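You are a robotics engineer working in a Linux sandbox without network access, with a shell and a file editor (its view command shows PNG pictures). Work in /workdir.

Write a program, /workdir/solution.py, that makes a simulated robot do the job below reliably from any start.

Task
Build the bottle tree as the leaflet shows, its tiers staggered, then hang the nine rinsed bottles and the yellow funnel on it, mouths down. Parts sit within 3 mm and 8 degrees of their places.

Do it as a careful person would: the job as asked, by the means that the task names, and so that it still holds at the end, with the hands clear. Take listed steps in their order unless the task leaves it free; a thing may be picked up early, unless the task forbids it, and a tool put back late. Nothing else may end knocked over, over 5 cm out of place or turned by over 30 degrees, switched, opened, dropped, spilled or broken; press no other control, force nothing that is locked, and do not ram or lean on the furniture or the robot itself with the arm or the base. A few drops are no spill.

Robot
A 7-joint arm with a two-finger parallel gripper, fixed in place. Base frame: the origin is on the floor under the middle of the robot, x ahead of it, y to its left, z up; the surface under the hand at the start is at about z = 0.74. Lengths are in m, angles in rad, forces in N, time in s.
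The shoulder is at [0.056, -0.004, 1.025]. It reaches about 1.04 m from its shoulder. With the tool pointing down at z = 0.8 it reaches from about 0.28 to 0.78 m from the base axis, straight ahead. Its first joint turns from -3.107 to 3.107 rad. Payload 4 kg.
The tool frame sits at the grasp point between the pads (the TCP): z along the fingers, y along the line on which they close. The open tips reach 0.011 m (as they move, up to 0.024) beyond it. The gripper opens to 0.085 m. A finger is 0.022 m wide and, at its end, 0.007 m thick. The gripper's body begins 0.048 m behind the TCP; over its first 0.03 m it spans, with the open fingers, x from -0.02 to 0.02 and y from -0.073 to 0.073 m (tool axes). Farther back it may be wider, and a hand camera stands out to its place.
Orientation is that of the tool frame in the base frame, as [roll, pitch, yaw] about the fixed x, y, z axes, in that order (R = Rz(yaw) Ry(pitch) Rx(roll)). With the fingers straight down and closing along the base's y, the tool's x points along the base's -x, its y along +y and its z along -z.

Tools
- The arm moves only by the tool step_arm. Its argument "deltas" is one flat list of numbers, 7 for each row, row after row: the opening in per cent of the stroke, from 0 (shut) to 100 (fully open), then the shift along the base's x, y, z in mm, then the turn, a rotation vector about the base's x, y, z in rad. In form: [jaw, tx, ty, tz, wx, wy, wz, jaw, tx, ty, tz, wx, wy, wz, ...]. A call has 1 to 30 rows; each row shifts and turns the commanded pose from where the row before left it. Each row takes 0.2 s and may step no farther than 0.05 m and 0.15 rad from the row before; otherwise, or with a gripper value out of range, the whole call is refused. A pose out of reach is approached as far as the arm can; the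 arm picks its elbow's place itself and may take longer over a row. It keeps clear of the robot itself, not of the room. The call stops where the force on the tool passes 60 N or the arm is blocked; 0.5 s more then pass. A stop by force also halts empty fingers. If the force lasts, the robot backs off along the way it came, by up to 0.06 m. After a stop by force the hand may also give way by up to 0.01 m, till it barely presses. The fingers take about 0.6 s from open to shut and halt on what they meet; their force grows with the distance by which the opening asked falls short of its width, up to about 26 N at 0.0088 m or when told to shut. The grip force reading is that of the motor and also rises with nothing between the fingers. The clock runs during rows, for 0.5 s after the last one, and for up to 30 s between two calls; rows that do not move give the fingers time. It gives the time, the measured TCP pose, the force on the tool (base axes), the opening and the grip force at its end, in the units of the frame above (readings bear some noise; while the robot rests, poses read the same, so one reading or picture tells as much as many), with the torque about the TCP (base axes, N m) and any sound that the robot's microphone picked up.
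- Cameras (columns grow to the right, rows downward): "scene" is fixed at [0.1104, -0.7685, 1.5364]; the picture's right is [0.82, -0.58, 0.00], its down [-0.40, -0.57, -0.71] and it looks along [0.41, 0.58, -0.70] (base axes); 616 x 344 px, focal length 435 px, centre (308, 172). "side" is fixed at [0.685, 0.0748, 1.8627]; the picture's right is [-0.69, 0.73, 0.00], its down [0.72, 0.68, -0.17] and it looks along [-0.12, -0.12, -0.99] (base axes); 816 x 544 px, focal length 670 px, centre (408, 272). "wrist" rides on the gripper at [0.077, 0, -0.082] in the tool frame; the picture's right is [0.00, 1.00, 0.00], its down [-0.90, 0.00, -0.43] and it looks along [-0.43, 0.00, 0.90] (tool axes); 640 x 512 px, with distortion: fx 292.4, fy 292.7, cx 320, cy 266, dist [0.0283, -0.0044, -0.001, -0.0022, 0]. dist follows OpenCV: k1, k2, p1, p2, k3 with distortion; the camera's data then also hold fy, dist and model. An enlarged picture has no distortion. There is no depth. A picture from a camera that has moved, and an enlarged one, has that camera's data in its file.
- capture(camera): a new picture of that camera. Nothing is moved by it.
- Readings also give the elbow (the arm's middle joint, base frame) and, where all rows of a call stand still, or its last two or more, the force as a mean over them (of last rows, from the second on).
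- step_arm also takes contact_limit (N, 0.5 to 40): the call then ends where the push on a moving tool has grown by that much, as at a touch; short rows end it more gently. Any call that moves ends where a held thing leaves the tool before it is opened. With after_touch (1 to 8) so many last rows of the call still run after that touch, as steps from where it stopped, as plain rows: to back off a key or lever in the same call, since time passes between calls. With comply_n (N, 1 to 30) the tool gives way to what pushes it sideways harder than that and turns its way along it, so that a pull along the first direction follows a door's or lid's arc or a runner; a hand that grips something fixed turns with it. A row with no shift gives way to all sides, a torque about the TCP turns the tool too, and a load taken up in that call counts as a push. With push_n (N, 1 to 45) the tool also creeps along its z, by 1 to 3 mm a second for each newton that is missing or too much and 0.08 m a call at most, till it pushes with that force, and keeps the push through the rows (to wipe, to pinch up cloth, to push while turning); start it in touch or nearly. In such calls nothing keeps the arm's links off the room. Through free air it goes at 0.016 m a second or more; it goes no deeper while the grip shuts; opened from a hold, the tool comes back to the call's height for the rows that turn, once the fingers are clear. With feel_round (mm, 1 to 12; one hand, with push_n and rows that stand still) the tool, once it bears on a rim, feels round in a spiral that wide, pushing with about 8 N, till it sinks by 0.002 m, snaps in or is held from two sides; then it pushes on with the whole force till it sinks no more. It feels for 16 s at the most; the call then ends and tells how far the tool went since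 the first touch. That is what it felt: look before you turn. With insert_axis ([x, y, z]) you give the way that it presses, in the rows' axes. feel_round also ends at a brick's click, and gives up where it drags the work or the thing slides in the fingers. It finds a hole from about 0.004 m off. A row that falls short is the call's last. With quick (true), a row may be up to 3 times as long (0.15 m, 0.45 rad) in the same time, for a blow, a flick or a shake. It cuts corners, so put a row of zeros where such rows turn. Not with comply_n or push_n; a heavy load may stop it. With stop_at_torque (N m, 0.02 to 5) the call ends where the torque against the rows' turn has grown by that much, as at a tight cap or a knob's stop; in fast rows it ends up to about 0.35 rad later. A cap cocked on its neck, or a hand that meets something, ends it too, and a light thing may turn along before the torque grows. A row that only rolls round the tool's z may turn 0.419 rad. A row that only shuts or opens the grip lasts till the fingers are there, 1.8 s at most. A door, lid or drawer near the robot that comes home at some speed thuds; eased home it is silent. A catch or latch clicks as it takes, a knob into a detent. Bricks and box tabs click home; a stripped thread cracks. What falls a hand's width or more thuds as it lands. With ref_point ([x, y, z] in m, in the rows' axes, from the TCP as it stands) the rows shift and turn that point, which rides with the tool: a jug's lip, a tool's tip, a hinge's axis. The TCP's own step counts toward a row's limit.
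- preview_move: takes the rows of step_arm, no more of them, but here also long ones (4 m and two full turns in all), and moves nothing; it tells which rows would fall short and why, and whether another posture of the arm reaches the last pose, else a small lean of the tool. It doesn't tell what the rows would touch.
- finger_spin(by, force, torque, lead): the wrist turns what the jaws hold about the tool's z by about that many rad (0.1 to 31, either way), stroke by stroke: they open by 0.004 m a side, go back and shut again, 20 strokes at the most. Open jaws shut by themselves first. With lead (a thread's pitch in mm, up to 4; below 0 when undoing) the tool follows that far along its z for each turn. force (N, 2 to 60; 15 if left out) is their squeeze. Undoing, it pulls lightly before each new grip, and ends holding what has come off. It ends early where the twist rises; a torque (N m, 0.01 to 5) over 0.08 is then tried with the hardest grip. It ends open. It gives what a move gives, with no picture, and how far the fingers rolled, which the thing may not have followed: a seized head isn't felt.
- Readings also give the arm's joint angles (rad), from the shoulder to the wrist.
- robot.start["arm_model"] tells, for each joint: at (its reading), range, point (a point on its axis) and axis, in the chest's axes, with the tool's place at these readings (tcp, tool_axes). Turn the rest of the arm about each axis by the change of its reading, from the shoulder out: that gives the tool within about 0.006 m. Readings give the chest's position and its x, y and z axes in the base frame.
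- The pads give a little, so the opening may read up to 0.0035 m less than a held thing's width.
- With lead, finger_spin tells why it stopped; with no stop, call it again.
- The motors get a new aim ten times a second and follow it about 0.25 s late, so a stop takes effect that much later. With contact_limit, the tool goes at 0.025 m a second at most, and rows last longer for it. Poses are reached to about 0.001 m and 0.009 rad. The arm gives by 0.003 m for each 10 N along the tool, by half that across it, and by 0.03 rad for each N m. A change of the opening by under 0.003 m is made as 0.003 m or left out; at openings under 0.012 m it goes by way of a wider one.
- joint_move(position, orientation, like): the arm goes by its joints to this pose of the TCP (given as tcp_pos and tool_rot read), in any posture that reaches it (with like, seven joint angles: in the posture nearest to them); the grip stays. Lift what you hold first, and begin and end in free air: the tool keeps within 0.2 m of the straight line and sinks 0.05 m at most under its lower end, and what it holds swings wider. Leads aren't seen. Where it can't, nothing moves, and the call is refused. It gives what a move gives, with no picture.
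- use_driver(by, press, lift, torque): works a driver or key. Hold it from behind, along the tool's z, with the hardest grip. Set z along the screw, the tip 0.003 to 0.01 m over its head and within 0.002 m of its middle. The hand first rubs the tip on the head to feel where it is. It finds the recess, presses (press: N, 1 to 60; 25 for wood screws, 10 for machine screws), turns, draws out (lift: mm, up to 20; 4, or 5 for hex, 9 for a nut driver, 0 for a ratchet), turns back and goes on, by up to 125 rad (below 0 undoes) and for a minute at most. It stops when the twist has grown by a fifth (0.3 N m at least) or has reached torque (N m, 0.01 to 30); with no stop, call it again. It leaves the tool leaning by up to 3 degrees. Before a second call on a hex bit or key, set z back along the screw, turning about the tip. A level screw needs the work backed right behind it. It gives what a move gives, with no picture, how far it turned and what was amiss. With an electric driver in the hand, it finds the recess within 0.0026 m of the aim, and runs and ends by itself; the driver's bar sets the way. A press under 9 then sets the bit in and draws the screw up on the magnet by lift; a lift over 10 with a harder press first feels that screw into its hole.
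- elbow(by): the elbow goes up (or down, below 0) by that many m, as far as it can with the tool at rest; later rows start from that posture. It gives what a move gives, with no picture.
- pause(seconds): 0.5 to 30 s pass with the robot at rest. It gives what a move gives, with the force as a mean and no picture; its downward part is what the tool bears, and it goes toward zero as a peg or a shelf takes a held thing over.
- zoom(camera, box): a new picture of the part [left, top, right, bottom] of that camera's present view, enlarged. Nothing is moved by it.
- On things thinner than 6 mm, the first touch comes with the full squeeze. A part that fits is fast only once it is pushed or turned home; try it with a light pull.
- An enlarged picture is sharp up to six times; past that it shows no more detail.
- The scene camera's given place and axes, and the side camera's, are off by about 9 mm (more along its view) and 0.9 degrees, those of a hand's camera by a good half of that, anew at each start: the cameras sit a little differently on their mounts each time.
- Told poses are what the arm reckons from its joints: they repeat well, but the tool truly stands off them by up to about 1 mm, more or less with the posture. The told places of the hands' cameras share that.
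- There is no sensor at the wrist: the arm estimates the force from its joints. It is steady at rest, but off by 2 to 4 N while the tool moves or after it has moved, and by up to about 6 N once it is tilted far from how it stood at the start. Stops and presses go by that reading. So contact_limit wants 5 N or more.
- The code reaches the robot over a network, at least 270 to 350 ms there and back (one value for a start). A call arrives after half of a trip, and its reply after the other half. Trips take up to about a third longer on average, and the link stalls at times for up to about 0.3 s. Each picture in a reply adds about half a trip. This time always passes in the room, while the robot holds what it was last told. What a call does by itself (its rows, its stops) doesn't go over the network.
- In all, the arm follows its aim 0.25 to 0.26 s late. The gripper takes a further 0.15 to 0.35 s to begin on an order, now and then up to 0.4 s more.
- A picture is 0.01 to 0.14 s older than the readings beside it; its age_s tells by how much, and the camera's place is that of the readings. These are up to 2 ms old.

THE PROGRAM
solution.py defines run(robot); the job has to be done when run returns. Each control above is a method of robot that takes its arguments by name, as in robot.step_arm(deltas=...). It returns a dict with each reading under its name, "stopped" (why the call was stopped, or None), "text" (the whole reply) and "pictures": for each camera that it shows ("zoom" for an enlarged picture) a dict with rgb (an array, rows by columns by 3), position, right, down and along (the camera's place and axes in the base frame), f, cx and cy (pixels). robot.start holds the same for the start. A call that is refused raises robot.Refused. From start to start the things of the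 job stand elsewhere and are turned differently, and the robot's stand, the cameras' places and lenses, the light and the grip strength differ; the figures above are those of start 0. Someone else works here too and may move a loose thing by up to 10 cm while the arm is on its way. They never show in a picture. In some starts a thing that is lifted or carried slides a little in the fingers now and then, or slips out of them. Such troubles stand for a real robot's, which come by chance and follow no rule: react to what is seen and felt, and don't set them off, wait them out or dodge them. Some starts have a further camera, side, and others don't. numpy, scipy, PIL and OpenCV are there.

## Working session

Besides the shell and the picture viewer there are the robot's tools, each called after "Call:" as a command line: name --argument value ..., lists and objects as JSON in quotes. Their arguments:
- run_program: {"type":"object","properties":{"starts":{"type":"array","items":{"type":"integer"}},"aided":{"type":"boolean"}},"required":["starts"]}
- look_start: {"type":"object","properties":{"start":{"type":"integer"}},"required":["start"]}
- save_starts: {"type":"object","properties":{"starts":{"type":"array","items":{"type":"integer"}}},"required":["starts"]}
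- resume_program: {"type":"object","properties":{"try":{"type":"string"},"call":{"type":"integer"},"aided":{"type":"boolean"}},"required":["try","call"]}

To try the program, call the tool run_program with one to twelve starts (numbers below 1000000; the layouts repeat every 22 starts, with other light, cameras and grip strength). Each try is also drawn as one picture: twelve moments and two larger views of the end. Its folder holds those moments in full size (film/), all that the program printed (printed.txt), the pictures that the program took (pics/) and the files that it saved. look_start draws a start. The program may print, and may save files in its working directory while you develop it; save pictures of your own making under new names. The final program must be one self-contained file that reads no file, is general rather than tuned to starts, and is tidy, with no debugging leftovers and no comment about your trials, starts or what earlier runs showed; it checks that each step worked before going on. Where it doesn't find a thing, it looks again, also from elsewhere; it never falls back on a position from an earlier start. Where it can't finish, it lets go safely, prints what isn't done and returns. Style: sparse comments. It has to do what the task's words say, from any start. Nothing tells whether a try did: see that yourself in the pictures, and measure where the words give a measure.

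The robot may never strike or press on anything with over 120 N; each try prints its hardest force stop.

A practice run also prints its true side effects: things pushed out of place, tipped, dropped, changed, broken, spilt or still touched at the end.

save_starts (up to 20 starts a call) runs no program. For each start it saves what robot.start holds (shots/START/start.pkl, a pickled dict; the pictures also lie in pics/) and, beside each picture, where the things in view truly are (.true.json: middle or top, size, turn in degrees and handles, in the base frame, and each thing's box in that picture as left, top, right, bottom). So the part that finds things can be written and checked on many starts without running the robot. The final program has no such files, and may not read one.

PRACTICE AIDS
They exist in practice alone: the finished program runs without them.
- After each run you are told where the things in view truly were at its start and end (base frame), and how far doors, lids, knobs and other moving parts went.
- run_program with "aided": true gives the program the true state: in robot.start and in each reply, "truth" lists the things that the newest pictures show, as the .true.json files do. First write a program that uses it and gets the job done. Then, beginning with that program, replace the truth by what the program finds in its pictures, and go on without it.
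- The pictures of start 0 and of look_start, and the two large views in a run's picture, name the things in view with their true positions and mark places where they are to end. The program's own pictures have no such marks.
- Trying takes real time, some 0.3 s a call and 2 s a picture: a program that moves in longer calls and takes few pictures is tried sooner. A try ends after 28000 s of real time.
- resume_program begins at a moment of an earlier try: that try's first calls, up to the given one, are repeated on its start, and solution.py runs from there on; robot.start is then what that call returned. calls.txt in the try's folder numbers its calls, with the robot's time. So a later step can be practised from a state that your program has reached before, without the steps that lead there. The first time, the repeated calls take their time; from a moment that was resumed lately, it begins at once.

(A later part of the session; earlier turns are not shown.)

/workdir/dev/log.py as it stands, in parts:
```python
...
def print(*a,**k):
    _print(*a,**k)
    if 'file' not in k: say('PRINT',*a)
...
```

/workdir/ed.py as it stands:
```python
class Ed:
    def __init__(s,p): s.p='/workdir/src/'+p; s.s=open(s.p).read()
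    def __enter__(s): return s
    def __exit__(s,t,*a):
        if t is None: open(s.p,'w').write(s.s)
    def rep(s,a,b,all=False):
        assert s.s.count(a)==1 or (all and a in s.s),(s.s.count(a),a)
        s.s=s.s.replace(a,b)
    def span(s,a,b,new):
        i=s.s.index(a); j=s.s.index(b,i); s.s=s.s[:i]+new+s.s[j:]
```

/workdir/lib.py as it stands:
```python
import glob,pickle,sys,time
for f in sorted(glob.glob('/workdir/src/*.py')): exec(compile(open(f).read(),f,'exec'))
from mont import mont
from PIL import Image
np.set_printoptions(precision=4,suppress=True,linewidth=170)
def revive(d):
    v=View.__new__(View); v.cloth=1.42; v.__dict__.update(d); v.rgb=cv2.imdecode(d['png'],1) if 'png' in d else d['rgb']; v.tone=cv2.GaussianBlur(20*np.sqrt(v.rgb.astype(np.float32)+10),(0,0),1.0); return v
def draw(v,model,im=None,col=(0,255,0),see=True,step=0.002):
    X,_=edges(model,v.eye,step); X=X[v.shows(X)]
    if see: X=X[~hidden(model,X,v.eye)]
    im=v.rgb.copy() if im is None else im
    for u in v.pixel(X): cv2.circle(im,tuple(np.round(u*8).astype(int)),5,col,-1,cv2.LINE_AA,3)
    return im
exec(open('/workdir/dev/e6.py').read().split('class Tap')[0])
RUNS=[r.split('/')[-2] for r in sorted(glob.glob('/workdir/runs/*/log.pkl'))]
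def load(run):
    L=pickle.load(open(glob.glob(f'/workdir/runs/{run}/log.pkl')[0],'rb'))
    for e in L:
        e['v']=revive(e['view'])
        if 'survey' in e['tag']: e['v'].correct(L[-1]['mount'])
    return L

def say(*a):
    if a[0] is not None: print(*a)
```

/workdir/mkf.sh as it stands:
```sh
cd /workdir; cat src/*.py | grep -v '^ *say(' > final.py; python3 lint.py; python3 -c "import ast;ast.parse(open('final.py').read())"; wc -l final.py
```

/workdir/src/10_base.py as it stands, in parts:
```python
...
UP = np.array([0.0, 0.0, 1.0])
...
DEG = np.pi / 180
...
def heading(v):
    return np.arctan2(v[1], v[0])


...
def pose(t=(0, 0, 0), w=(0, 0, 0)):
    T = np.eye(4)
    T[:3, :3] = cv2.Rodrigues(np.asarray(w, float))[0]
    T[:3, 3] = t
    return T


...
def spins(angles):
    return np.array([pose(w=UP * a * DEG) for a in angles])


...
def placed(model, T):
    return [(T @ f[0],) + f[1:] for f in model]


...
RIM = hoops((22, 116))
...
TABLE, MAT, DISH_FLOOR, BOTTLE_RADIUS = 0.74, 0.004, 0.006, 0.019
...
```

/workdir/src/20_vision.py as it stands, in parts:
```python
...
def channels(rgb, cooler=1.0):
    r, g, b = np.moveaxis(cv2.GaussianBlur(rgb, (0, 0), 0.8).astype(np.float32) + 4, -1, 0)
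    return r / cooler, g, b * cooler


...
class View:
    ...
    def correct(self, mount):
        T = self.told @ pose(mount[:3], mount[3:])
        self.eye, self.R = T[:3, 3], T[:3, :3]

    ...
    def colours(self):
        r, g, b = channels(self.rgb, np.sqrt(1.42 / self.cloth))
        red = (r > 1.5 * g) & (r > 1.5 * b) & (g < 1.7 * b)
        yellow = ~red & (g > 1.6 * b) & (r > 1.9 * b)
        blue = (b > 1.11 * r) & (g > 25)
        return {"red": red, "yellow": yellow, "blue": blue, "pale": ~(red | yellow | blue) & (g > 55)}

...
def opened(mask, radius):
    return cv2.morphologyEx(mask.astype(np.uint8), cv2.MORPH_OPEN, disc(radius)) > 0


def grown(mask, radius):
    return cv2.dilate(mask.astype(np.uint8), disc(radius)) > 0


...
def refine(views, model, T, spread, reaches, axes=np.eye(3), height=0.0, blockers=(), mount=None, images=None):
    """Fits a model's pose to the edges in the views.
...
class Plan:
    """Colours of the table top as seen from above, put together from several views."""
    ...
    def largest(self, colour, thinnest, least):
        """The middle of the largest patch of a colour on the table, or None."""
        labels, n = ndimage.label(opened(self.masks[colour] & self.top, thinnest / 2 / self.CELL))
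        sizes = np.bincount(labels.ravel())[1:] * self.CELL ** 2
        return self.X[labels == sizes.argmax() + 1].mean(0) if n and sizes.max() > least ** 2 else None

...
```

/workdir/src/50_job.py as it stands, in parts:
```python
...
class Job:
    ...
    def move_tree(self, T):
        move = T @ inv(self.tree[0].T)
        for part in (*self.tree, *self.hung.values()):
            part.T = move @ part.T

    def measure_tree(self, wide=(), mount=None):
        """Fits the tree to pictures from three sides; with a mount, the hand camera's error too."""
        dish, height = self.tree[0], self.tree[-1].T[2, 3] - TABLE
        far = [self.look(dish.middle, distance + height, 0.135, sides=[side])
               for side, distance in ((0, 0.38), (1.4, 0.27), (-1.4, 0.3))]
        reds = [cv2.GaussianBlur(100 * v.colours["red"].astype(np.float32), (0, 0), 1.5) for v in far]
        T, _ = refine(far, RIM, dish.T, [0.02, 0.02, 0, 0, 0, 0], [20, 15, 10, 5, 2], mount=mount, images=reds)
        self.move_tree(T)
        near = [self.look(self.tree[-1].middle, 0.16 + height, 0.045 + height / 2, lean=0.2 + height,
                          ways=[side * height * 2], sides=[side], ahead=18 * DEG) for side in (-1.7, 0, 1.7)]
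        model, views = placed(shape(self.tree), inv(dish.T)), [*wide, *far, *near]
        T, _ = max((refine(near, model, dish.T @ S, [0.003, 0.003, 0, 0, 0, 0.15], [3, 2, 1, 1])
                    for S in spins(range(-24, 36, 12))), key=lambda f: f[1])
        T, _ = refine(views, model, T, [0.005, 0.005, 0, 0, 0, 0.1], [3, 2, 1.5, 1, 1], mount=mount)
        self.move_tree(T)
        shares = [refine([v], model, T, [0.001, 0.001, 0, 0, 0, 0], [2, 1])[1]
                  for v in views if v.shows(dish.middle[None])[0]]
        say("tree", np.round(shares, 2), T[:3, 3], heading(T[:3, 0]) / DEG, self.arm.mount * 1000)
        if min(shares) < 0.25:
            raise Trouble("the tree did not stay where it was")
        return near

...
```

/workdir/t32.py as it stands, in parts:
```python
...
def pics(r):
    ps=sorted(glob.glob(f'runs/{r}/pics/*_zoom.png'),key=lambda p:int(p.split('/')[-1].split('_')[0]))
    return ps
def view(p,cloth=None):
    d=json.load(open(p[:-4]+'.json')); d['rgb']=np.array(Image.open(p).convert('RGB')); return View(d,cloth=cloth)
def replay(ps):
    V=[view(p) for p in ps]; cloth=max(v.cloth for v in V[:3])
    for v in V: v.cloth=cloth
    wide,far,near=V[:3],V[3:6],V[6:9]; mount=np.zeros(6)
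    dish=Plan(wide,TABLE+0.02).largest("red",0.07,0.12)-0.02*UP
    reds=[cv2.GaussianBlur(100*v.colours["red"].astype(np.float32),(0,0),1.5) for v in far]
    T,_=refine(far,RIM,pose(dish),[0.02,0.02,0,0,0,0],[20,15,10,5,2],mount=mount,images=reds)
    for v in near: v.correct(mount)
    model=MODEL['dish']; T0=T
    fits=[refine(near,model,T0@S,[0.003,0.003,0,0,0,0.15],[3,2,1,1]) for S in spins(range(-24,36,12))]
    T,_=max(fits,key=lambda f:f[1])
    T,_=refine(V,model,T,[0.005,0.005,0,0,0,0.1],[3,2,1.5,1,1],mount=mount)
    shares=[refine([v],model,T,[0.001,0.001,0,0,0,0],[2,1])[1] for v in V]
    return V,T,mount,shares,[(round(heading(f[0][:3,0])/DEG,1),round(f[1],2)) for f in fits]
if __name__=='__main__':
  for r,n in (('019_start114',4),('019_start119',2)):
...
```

View /workdir/pics/a.png

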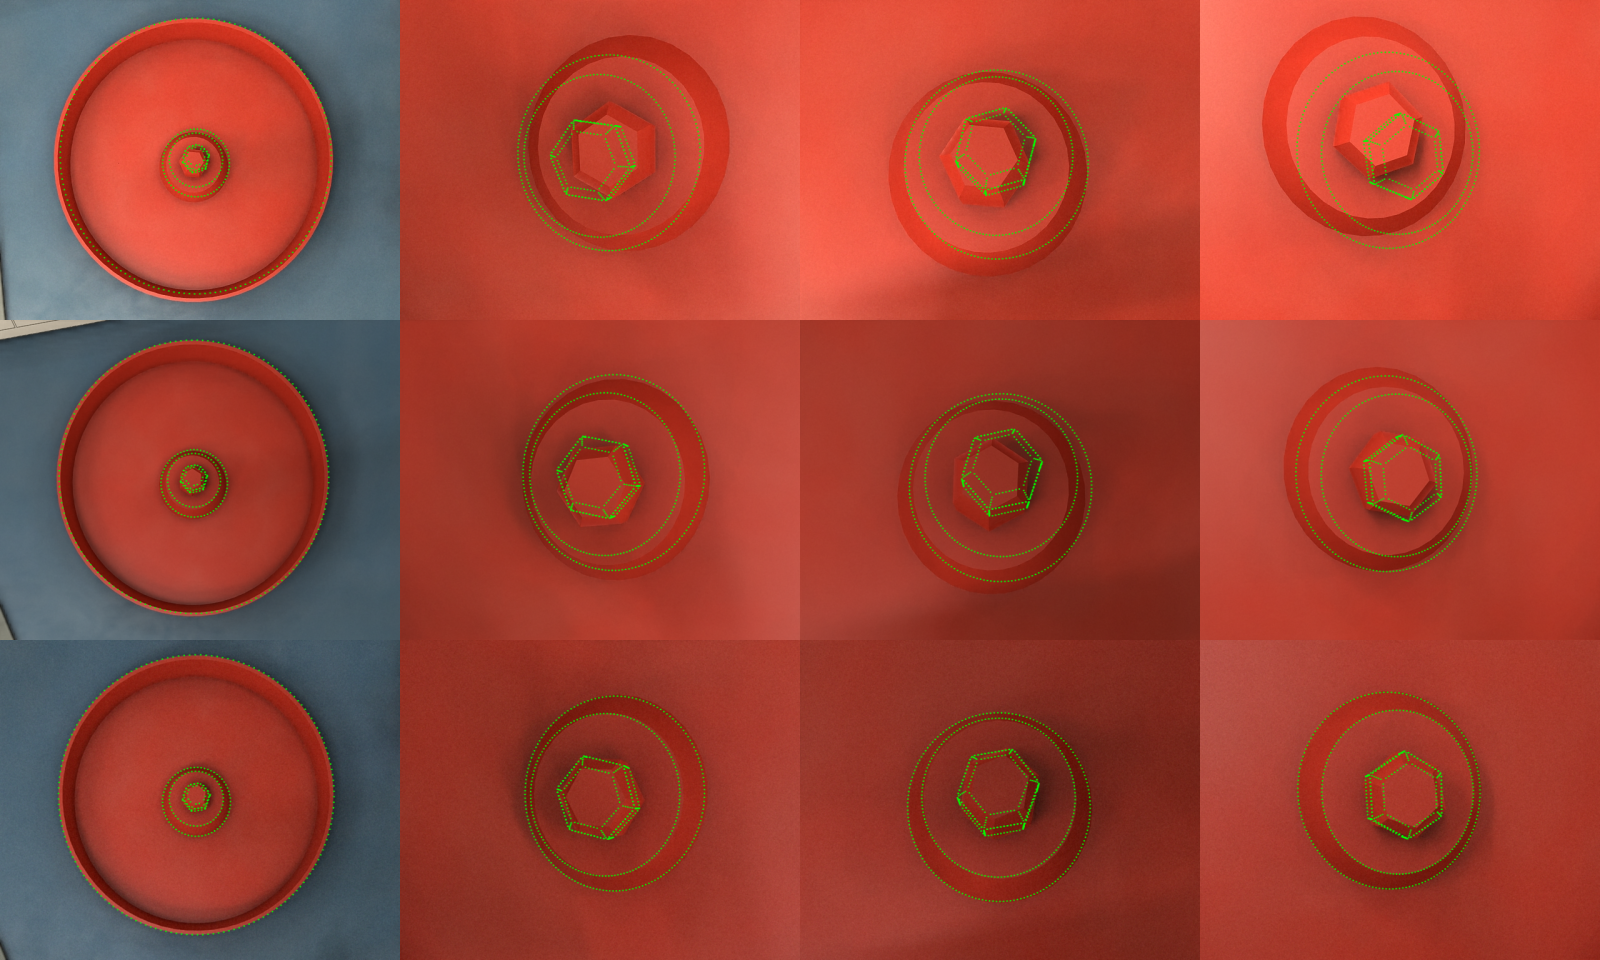

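```bash
cd /workdir && cat > t33.py <<'EOF'
exec(open('t32.py').read().split("def replay")[0])
out=[]
for r,k in (('019_start114',1),('019_start119',1)):
    ps=pics(r)[9*k:9*k+9]
    V=[view(p) for p in ps]; cloth=max(v.cloth for v in V[:3])
    for v in V: v.cloth=cloth
    wide,far,near=V[:3],V[3:6],V[6:9]
    dish=Plan(wide,TABLE+0.02).largest("red",0.07,0.12)-0.02*UP
    reds=[cv2.GaussianBlur(100*v.colours["red"].astype(np.float32),(0,0),1.5) for v in far]
    for R in ([20],[20,15],[20,15,10],[20,15,10,5],[20,15,10,5,2],[20,20,20,15,10,5,2]):
        mount=np.zeros(6)
        for v in V: v.correct(mount)
        T,s=refine(far,RIM,pose(dish),[0.02,0.02,0,0,0,0],R,mount=mount,images=reds)
        print(r,R,T[:3,3],round(s,2),np.round(mount*1000,1))
    out+= [cv2.resize(draw(v,placed(RIM,T),im=np.dstack([m*2]*3).astype(np.uint8),step=0.003),(400,320),interpolation=cv2.INTER_AREA) for v,m in zip(far,reds)]
Image.fromarray(np.vstack([np.hstack(out[i:i+3]) for i in range(0,6,3)])).save('pics/a.png')
EOF
python3 t33.py
```

```text
019_start114 [20] [ 0.6545 -0.1655  0.74  ] 0.21 [ 1.   0.4  4.2 -2.4  1.6  0.1]
019_start114 [20, 15] [ 0.6545 -0.1653  0.74  ] 0.21 [ 0.9  0.2  4.7 -2.4  2.2  0.2]
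019_start114 [20, 15, 10] [ 0.6548 -0.1649  0.74  ] 0.2 [ 0.8 -0.2  4.5 -2.9  2.2  0.2]
019_start114 [20, 15, 10, 5] [ 0.6551 -0.1645  0.74  ] 0.27 [ 0.9 -0.5  3.6 -5.4  1.9  0.1]
019_start114 [20, 15, 10, 5, 2] [ 0.655  -0.1641  0.74  ] 0.38 [ 0.9 -0.4  3.  -6.1  1.1  0.1]
019_start114 [20, 20, 20, 15, 10, 5, 2] [ 0.6496 -0.161   0.74  ] 1.0 [ 2.8 -0.3 14.9 -4.4 -3.6 -1.3]
019_start119 [20] [ 0.6919 -0.1401  0.74  ] 0.34 [-1.3  0.8 -0.1 -2.3  1.9  0.3]
019_start119 [20, 15] [ 0.691  -0.1382  0.74  ] 0.54 [-0.5  1.9  2.5 -1.8  0.8 -0.2]
019_start119 [20, 15, 10] [ 0.691  -0.1382  0.74  ] 0.55 [-1.   2.   2.7 -1.4  2.2 -0.2]
019_start119 [20, 15, 10, 5] [ 0.691  -0.1383  0.74  ] 0.59 [-1.8  2.9  2.5  0.3  4.7 -0.8]
019_start119 [20, 15, 10, 5, 2] [ 0.691  -0.1382  0.74  ] 0.59 [-2.   4.3  2.3  3.3  5.5 -2.1]
019_start119 [20, 20, 20, 15, 10, 5, 2] [ 0.6901 -0.1365  0.74  ] 1.0 [ 0.9  1.2  5.7 -1.4 -3.2 -0.9]
```

View /workdir/pics/a.png

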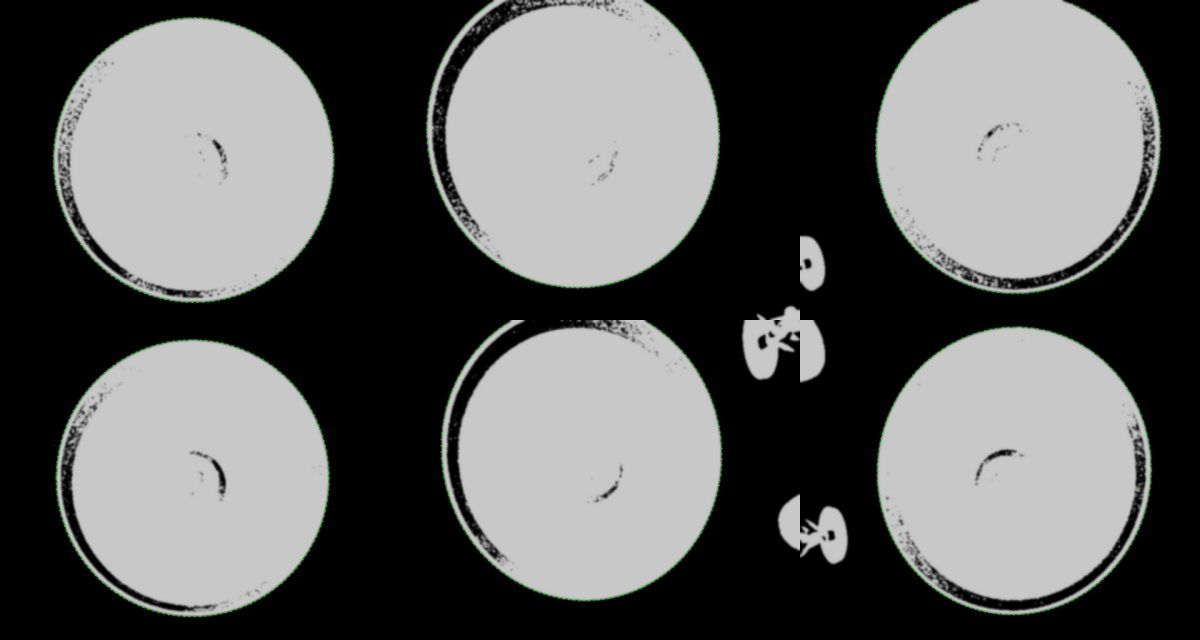

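```bash
cd /workdir && cat > t34.py <<'EOF'
exec(open('t32.py').read().split("def replay")[0])
for r in [x.split('/')[-1] for x in sorted(glob.glob('runs/01[89]_start*'))]:
    ps=pics(r); V=[view(p) for p in ps[:3]]; cloth=max(v.cloth for v in V)
    v=view(ps[4],cloth); R,G,B=channels(v.rgb,np.sqrt(1.42/cloth)); c=v.colours
    wall=c['yellow']&grown(opened(c['red'],20),40)
    w=view(ps[-1],cloth); r2,g2,b2=channels(w.rgb,np.sqrt(1.42/cloth)); fun=opened(w.colours['yellow'],12)
    lab,n=ndimage.label(fun); fun=lab==np.bincount(lab.ravel())[1:].argmax()+1; fun=ndimage.binary_erosion(ndimage.binary_fill_holes(fun),iterations=3)
    print(r,round(cloth,2),'wall',wall.sum(),np.round(np.percentile((R/G)[wall],[1,50]),2) if wall.sum()>50 else '', 'funnel r/g',np.round(np.percentile((r2/g2)[fun],[50,99,100]),2),'red r/g',np.round(np.percentile((R/G)[c['red']],[1,50]),2))
EOF
python3 t34.py
```

```text
018_start100 1.63 wall 7884 [4.26 4.76] funnel r/g [1.24 1.33 1.59] red r/g [1.64 2.75]
018_start101 1.52 wall 7634 [3.99 4.6 ] funnel r/g [1.24 1.33 1.45] red r/g [1.85 2.78]
018_start102 1.52 wall 6890 [1.28 4.56] funnel r/g [1.24 1.32 1.42] red r/g [1.81 2.77]
018_start103 1.63 wall 7652 [4.29 4.84] funnel r/g [1.26 1.36 1.51] red r/g [1.79 2.78]
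018_start104 1.52 wall 7478 [4.14 4.77] funnel r/g [1.27 1.36 1.63] red r/g [1.88 2.83]
018_start105 1.49 wall 9770 [4.1  4.72] funnel r/g [1.23 1.33 1.98] red r/g [1.64 2.73]
018_start106 1.61 wall 1152 [4.43 4.71] funnel r/g [1.27 1.36 1.5 ] red r/g [1.81 2.8 ]
018_start107 1.43 wall 12023 [4.08 4.8 ] funnel r/g [1.24 1.33 1.42] red r/g [1.81 2.76]
018_start108 1.51 wall 3977 [4.32 4.78] funnel r/g [1.28 1.36 1.46] red r/g [1.96 2.89]
018_start109 1.27 wall 10708 [4.14 4.82] funnel r/g [1.26 1.37 1.58] red r/g [1.88 2.84]
018_start110 1.43 wall 5412 [4.27 4.66] funnel r/g [1.25 1.33 1.61] red r/g [1.88 2.77]
018_start111 1.45 wall 8807 [4.07 4.69] funnel r/g [1.24 1.32 1.5 ] red r/g [1.81 2.78]
019_start112 1.38 wall 9664 [3.89 4.72] funnel r/g [1.25 1.43 1.62] red r/g [1.87 2.75]
019_start113 1.45 wall 6311 [4.28 4.7 ] funnel r/g [1.25 1.34 1.42] red r/g [1.86 2.79]
019_start114 1.35 wall 10180 [4.06 4.71] funnel r/g [1.23 1.34 1.48] red r/g [1.77 2.69]
019_start115 1.46 wall 11204 [3.98 4.79] funnel r/g [1.26 1.35 1.78] red r/g [1.91 2.81]
019_start116 1.46 wall 5893 [4.43 4.76] funnel r/g [1.27 1.35 1.43] red r/g [1.73 2.82]
019_start117 1.49 wall 7068 [4.07 4.82] funnel r/g [1.28 1.37 1.5 ] red r/g [1.91 2.86]
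019_start118 1.36 wall 11170 [3.95 4.85] funnel r/g [1.25 1.36 1.51] red r/g [1.94 2.79]
019_start119 1.41 wall 11840 [4.16 4.89] funnel r/g [1.25 1.34 1.47] red r/g [1.86 2.78]
019_start120 1.53 wall 8708 [4.32 4.8 ] funnel r/g [1.25 1.34 1.44] red r/g [1.78 2.76]
019_start121 1.45 wall 7382 [4.31 4.7 ] funnel r/g [1.24 1.33 1.45] red r/g [1.77 2.71]
```

```bash
cd /workdir && cat > t35.py <<'EOF'
exec(open('t32.py').read().split("if __name__")[0])
from multiprocessing import Pool
def one(a):
    r,k=a; V,T,m,s,f=replay(pics(r)[9*k:9*k+9]); best=max(f,key=lambda x:x[1])
    return f"{r} {k} wide {min(s[:3]):.2f} far {min(s[3:6]):.2f} near {min(s[6:]):.2f} first {best[1]:.2f} yaw {float(best[0]):.1f}->{heading(T[:3,0])/DEG:.1f} {np.round(T[:2,3],4)} {np.round(m*1000,1)}", min(s), best[1]
if __name__=='__main__':
    jobs=[(x.split('/')[-1],0) for x in sorted(glob.glob('runs/01[5-9]_start*'))]+[('019_start114',k) for k in (1,2,3)]+[('019_start119',1)]
    with Pool(2) as p: R=p.map(one,jobs)
    print(len(R),'min share pct',np.round(np.percentile([x[1] for x in R],[0,5,10,50]),2),'first',np.round(np.percentile([x[2] for x in R],[0,5,10,25,50]),2))
    for t,s,b in R:
        if s<0.55 or b<0.4 or '114' in t: print(t)
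EOF
echo before; python3 t35.py | cut -c1-150
python3 - <<'EOF'
from ed import Ed
with Ed('20_vision.py') as e:
    e.rep("red = (r > 1.5 * g) & (r > 1.5 * b) & (g < 1.7 * b)","red = (r > 1.5 * g) & (r > 1.5 * b) & ((g < 1.7 * b) | (r > 2.5 * g))")
with Ed('50_job.py') as e:
    e.rep('''        self.move_tree(T)
        near = [''','''        self.move_tree(T)
        for view in wide:
            view.correct(mount)
        near = [''')
EOF
sed -i 's/for v in near: v.correct(mount)/for v in near+wide: v.correct(mount)/' t32.py
echo after; python3 t35.py | cut -c1-150
```

```text
before
56 min share pct [0.01 0.13 0.39 0.72] first [0.01 0.16 0.18 0.36 0.46]
015_start25 0 wide 0.75 far 0.96 near 0.73 first 0.37 yaw -20.8->38.6 [ 0.6304 -0.1634] [-8.6 -0.8 -7.3 -2.2  3.1 -2.9]
015_start30 0 wide 0.74 far 0.93 near 0.74 first 0.32 yaw 8.6->8.3 [ 0.6637 -0.0673] [ 1.7 -1.4  5.8 -6.   8.2 -5.5]
015_start33 0 wide 0.72 far 0.91 near 0.01 first 0.06 yaw -21.7->-4.3 [ 0.5875 -0.0268] [ 3.3  4.9  3.7 -2.1 10.8  6.2]
016_start38 0 wide 0.76 far 0.96 near 0.74 first 0.73 yaw 3.8->3.6 [ 0.5121 -0.1147] [ 5.7 -0.5 -9.7 -4.2 -7.7  3.5]
016_start51 0 wide 0.80 far 0.97 near 0.75 first 0.27 yaw 20.2->21.2 [ 0.6308 -0.1622] [ 1.3 -4.2 13.8  1.1  6.3 -3.2]
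017_start57 0 wide 0.74 far 0.94 near 0.73 first 0.34 yaw 13.5->14.2 [ 0.6196 -0.1601] [-2.9  2.  10.  -6.5  5.5  6.3]
017_start73 0 wide 0.78 far 0.95 near 0.67 first 0.17 yaw 24.5->21.3 [ 0.631  -0.1621] [ -2.4  -1.6   2.7 -15.    2.3   1.6]
018_start104 0 wide 0.74 far 0.95 near 0.74 first 0.29 yaw 2.0->3.5 [ 0.5113 -0.1149] [-1.1  0.5  3.1 -6.9  5.9 -3.1]
019_start114 0 wide 0.80 far 0.47 near 0.16 first 0.19 yaw -20.9->-17.6 [ 0.6513 -0.1616] [ 1.9 -2.1 12.6 -6.1 -0.3 -2.7]
019_start116 0 wide 0.73 far 0.95 near 0.70 first 0.32 yaw -15.7->-16.6 [0.5384 0.3877] [ 1.   2.   5.8 -6.1  0.4 -9. ]
019_start118 0 wide 0.79 far 0.92 near 0.72 first 0.34 yaw 14.2->8.4 [ 0.6634 -0.0681] [-4.1 -3.3  1.3 12.3 -6.6 -0.7]
019_start119 0 wide 0.80 far 0.96 near 0.01 first 0.01 yaw -24.1->13.2 [ 0.6393 -0.1495] [ 0.6  0.9  5.2 -3.5 -1.  -4.9]
019_start114 1 wide 0.69 far 0.39 near 0.11 first 0.16 yaw 16.0->16.3 [ 0.6525 -0.1628] [ 1.5 -1.5  7.2 -6.1  1.5 -5.4]
019_start114 2 wide 0.72 far 0.38 near 0.14 first 0.15 yaw -11.3->-15.2 [ 0.6526 -0.1623] [ 0.4 -1.4  7.  -5.2  4.5 -2.3]
019_start114 3 wide 0.51 far 0.43 near 0.13 first 0.17 yaw -19.4->-20.2 [ 0.6522 -0.1637] [ 3.2  0.9  6.  -4.6 -2.8 -6.2]
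019_start119 1 wide 0.78 far 0.96 near 0.74 first 0.18 yaw 4.2->15.7 [ 0.6896 -0.1362] [ 0.4  0.9  5.7 -3.2 -0.5 -5.8]
after
56 min share pct [0.01 0.65 0.68 0.72] first [0.01 0.29 0.32 0.41 0.48]
015_start25 0 wide 0.75 far 0.96 near 0.73 first 0.37 yaw -20.8->38.6 [ 0.6304 -0.1634] [-8.6 -0.8 -7.3 -2.2  3.1 -2.9]
015_start30 0 wide 0.74 far 0.93 near 0.74 first 0.32 yaw 8.6->8.3 [ 0.6637 -0.0673] [ 1.7 -1.4  5.8 -6.   8.2 -5.5]
015_start33 0 wide 0.72 far 0.91 near 0.01 first 0.06 yaw -21.6->-4.9 [ 0.5875 -0.0268] [ 3.3  4.9  3.7 -2.1 10.8  6.1]
016_start38 0 wide 0.76 far 0.96 near 0.74 first 0.73 yaw 3.8->3.6 [ 0.5121 -0.1147] [ 5.7 -0.5 -9.7 -4.1 -7.7  3.6]
016_start51 0 wide 0.80 far 0.97 near 0.75 first 0.28 yaw 21.9->21.2 [ 0.6308 -0.1622] [ 1.4 -4.2 13.8  1.1  6.3 -3.2]
017_start57 0 wide 0.74 far 0.94 near 0.73 first 0.35 yaw 13.5->14.2 [ 0.6196 -0.1601] [-2.9  2.  10.  -6.5  5.5  6.3]
018_start104 0 wide 0.74 far 0.95 near 0.74 first 0.29 yaw 2.0->3.5 [ 0.5113 -0.1149] [-1.1  0.5  3.1 -6.9  6.  -3.1]
019_start114 0 wide 0.77 far 0.94 near 0.71 first 0.64 yaw -19.9->-20.0 [ 0.6492 -0.1608] [ 2.2 -0.5 14.9 -5.5 -1.3 -2.8]
019_start116 0 wide 0.73 far 0.95 near 0.70 first 0.32 yaw -14.7->-16.6 [0.5384 0.3877] [ 1.   2.   5.8 -6.1  0.4 -9.1]
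019_start118 0 wide 0.79 far 0.93 near 0.73 first 0.33 yaw -4.7->8.3 [ 0.6634 -0.0681] [-4.1 -3.3  1.3 12.3 -6.6 -0.6]
019_start119 0 wide 0.80 far 0.96 near 0.01 first 0.01 yaw -23.9->13.2 [ 0.6393 -0.1495] [ 0.6  0.9  5.2 -3.4 -1.  -4.9]
019_start114 1 wide 0.80 far 0.96 near 0.71 first 0.45 yaw -19.6->-19.9 [ 0.6492 -0.1607] [ 2.1 -0.7 14.9 -6.1 -1.2 -3.1]
019_start114 2 wide 0.80 far 0.96 near 0.71 first 0.49 yaw -19.9->-19.9 [ 0.6493 -0.1607] [ 2.3 -0.6 14.9 -5.9 -1.4 -3.2]
019_start114 3 wide 0.81 far 0.95 near 0.74 first 0.45 yaw -20.4->-19.6 [ 0.6492 -0.1608] [ 2.2 -0.8 14.9 -6.3 -1.  -2.8]
```

```bash
cd /workdir && python3 - <<'EOF'
from ed import Ed
with Ed('50_job.py') as e:
    e.span('''        T, _ = max((refine(near, model''','''        shares = [''','''        for _ in range(2):
            fits = [refine(near, model, dish.T @ S, [0.003, 0.003, 0, 0, 0, 0.15], [3, 2, 1, 1])
                    for S in spins(range(-24, 36, 12))]
            T = max(fits, key=lambda f: f[1])[0]
            T = refine(views, model, T, [0.005, 0.005, 0, 0, 0, 0.1], [3, 2, 1.5, 1, 1], mount=mount)[0]
            self.move_tree(T)
''')
s=open('t32.py').read()
a=s.index("    fits=["); b=s.index("    shares=")
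s=s[:a]+"    for _ in range(2):\n"+''.join('    '+l+'\n' for l in s[a:b].splitlines())+"        T0=T\n"+s[b:]
open('t32.py','w').write(s)
EOF
python3 t35.py | cut -c1-150; python3 - <<'EOF'
import glob,cv2,numpy as np
r='/workdir/runs/019_start113'
ps=sorted(glob.glob(r+'/pics/*_zoom.png'),key=lambda p:int(p.split('/')[-1].split('_')[0]))[17:47]
T=[]
for p in ps:
    im=cv2.resize(cv2.imread(p),(240,192),interpolation=cv2.INTER_AREA); cv2.putText(im,p.split('/')[-1][:3],(5,22),0,0.7,(0,255,0),2); T.append(im)
cv2.imwrite('/workdir/pics/a.png',np.vstack([np.hstack(T[i:i+6]) for i in range(0,len(T),6)]))
EOF
```

```text
56 min share pct [0.   0.65 0.68 0.72] first [0.01 0.65 0.68 0.73 0.74]
015_start33 0 wide 0.72 far 0.90 near 0.01 first 0.05 yaw -24.2->-6.3 [ 0.5876 -0.0268] [ 3.3  4.9  3.7 -2.2 10.7  6.1]
016_start38 0 wide 0.76 far 0.96 near 0.75 first 0.81 yaw 3.7->3.6 [ 0.5121 -0.1147] [ 5.7 -0.5 -9.7 -4.1 -7.8  3.6]
018_start104 0 wide 0.75 far 0.95 near 0.74 first 0.74 yaw 3.4->3.5 [ 0.5113 -0.1149] [-1.1  0.5  3.1 -6.9  6.  -3.1]
019_start114 0 wide 0.76 far 0.94 near 0.71 first 0.71 yaw -19.9->-20.0 [ 0.6492 -0.1608] [ 2.2 -0.5 14.9 -5.5 -1.3 -2.8]
019_start119 0 wide 0.81 far 0.96 near 0.00 first 0.01 yaw -10.6->13.7 [ 0.6393 -0.1495] [ 0.6  0.9  5.2 -3.4 -1.  -4.9]
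019_start114 1 wide 0.80 far 0.96 near 0.71 first 0.74 yaw -19.9->-19.9 [ 0.6492 -0.1607] [ 2.1 -0.7 14.9 -6.1 -1.2 -3.1]
019_start114 2 wide 0.79 far 0.96 near 0.71 first 0.71 yaw -19.9->-19.9 [ 0.6493 -0.1607] [ 2.3 -0.6 14.9 -5.9 -1.4 -3.2]
019_start114 3 wide 0.80 far 0.95 near 0.74 first 0.74 yaw -19.8->-19.6 [ 0.6492 -0.1608] [ 2.2 -0.8 14.9 -6.3 -1.  -2.8]
```

View /workdir/pics/a.png

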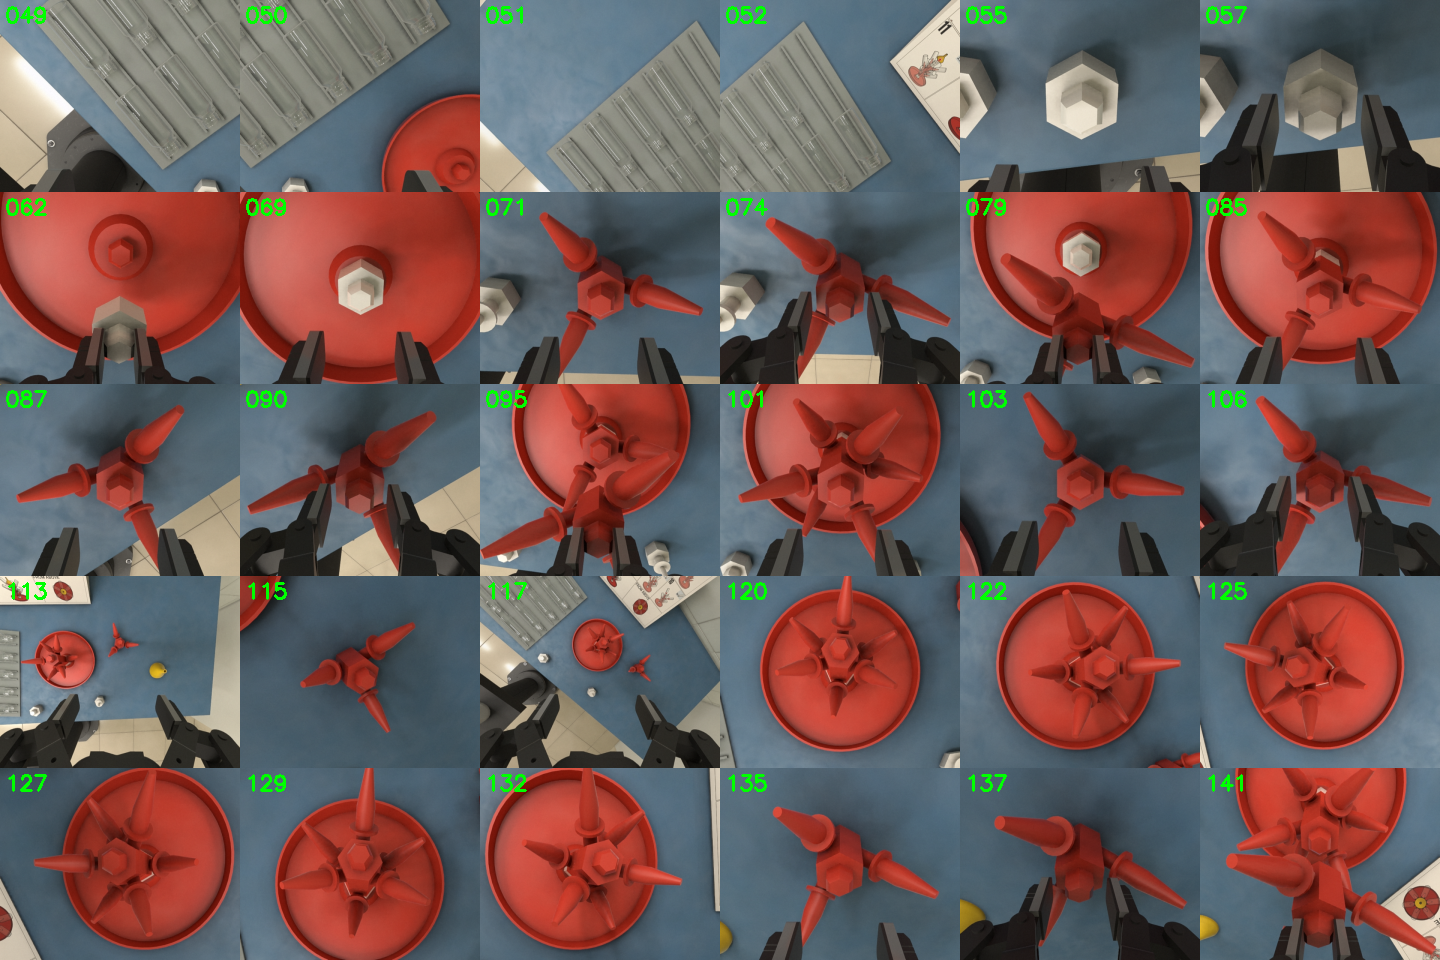

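View /workdir/pics/ends.png

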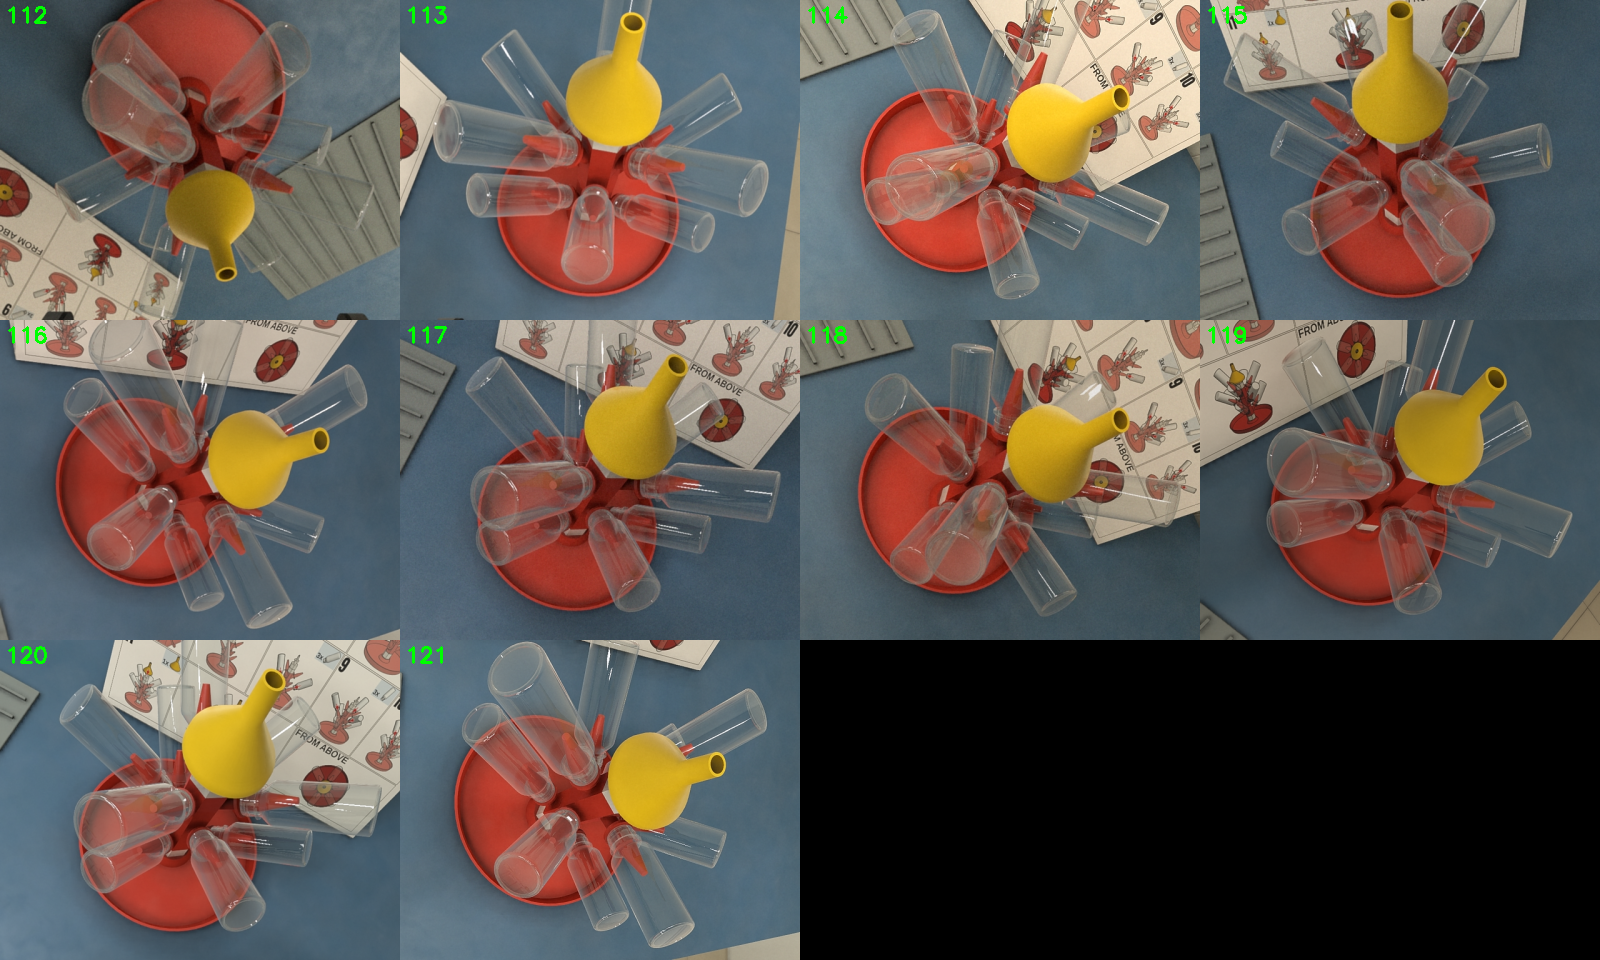

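```bash
cd /workdir && python3 - <<'EOF'
from ed import Ed
with Ed('50_job.py') as e:
    e.rep("if min(shares) < 0.25:","if min(shares) < (0.25 if mount is None else 0.4):")
EOF
cp solution.py final_019.py; sh mkf.sh && cp final.py solution.py && diff final_019.py solution.py
```

```text
1536 final.py
407c407
<         red = (r > 1.5 * g) & (r > 1.5 * b) & (g < 1.7 * b)
---
>         red = (r > 1.5 * g) & (r > 1.5 * b) & ((g < 1.7 * b) | (r > 2.5 * g))
1116a1117,1118
>         for view in wide:
>             view.correct(mount)
1120,1123c1122,1127
<         T, _ = max((refine(near, model, dish.T @ S, [0.003, 0.003, 0, 0, 0, 0.15], [3, 2, 1, 1])
<                     for S in spins(range(-24, 36, 12))), key=lambda f: f[1])
<         T, _ = refine(views, model, T, [0.005, 0.005, 0, 0, 0, 0.1], [3, 2, 1.5, 1, 1], mount=mount)
<         self.move_tree(T)
---
>         for _ in range(2):
>             fits = [refine(near, model, dish.T @ S, [0.003, 0.003, 0, 0, 0, 0.15], [3, 2, 1, 1])
>                     for S in spins(range(-24, 36, 12))]
>             T = max(fits, key=lambda f: f[1])[0]
>             T = refine(views, model, T, [0.005, 0.005, 0, 0, 0, 0.1], [3, 2, 1.5, 1, 1], mount=mount)[0]
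>             self.move_tree(T)
1126c1130
<         if min(shares) < 0.25:
---
>         if min(shares) < (0.25 if mount is None else 0.4):
```

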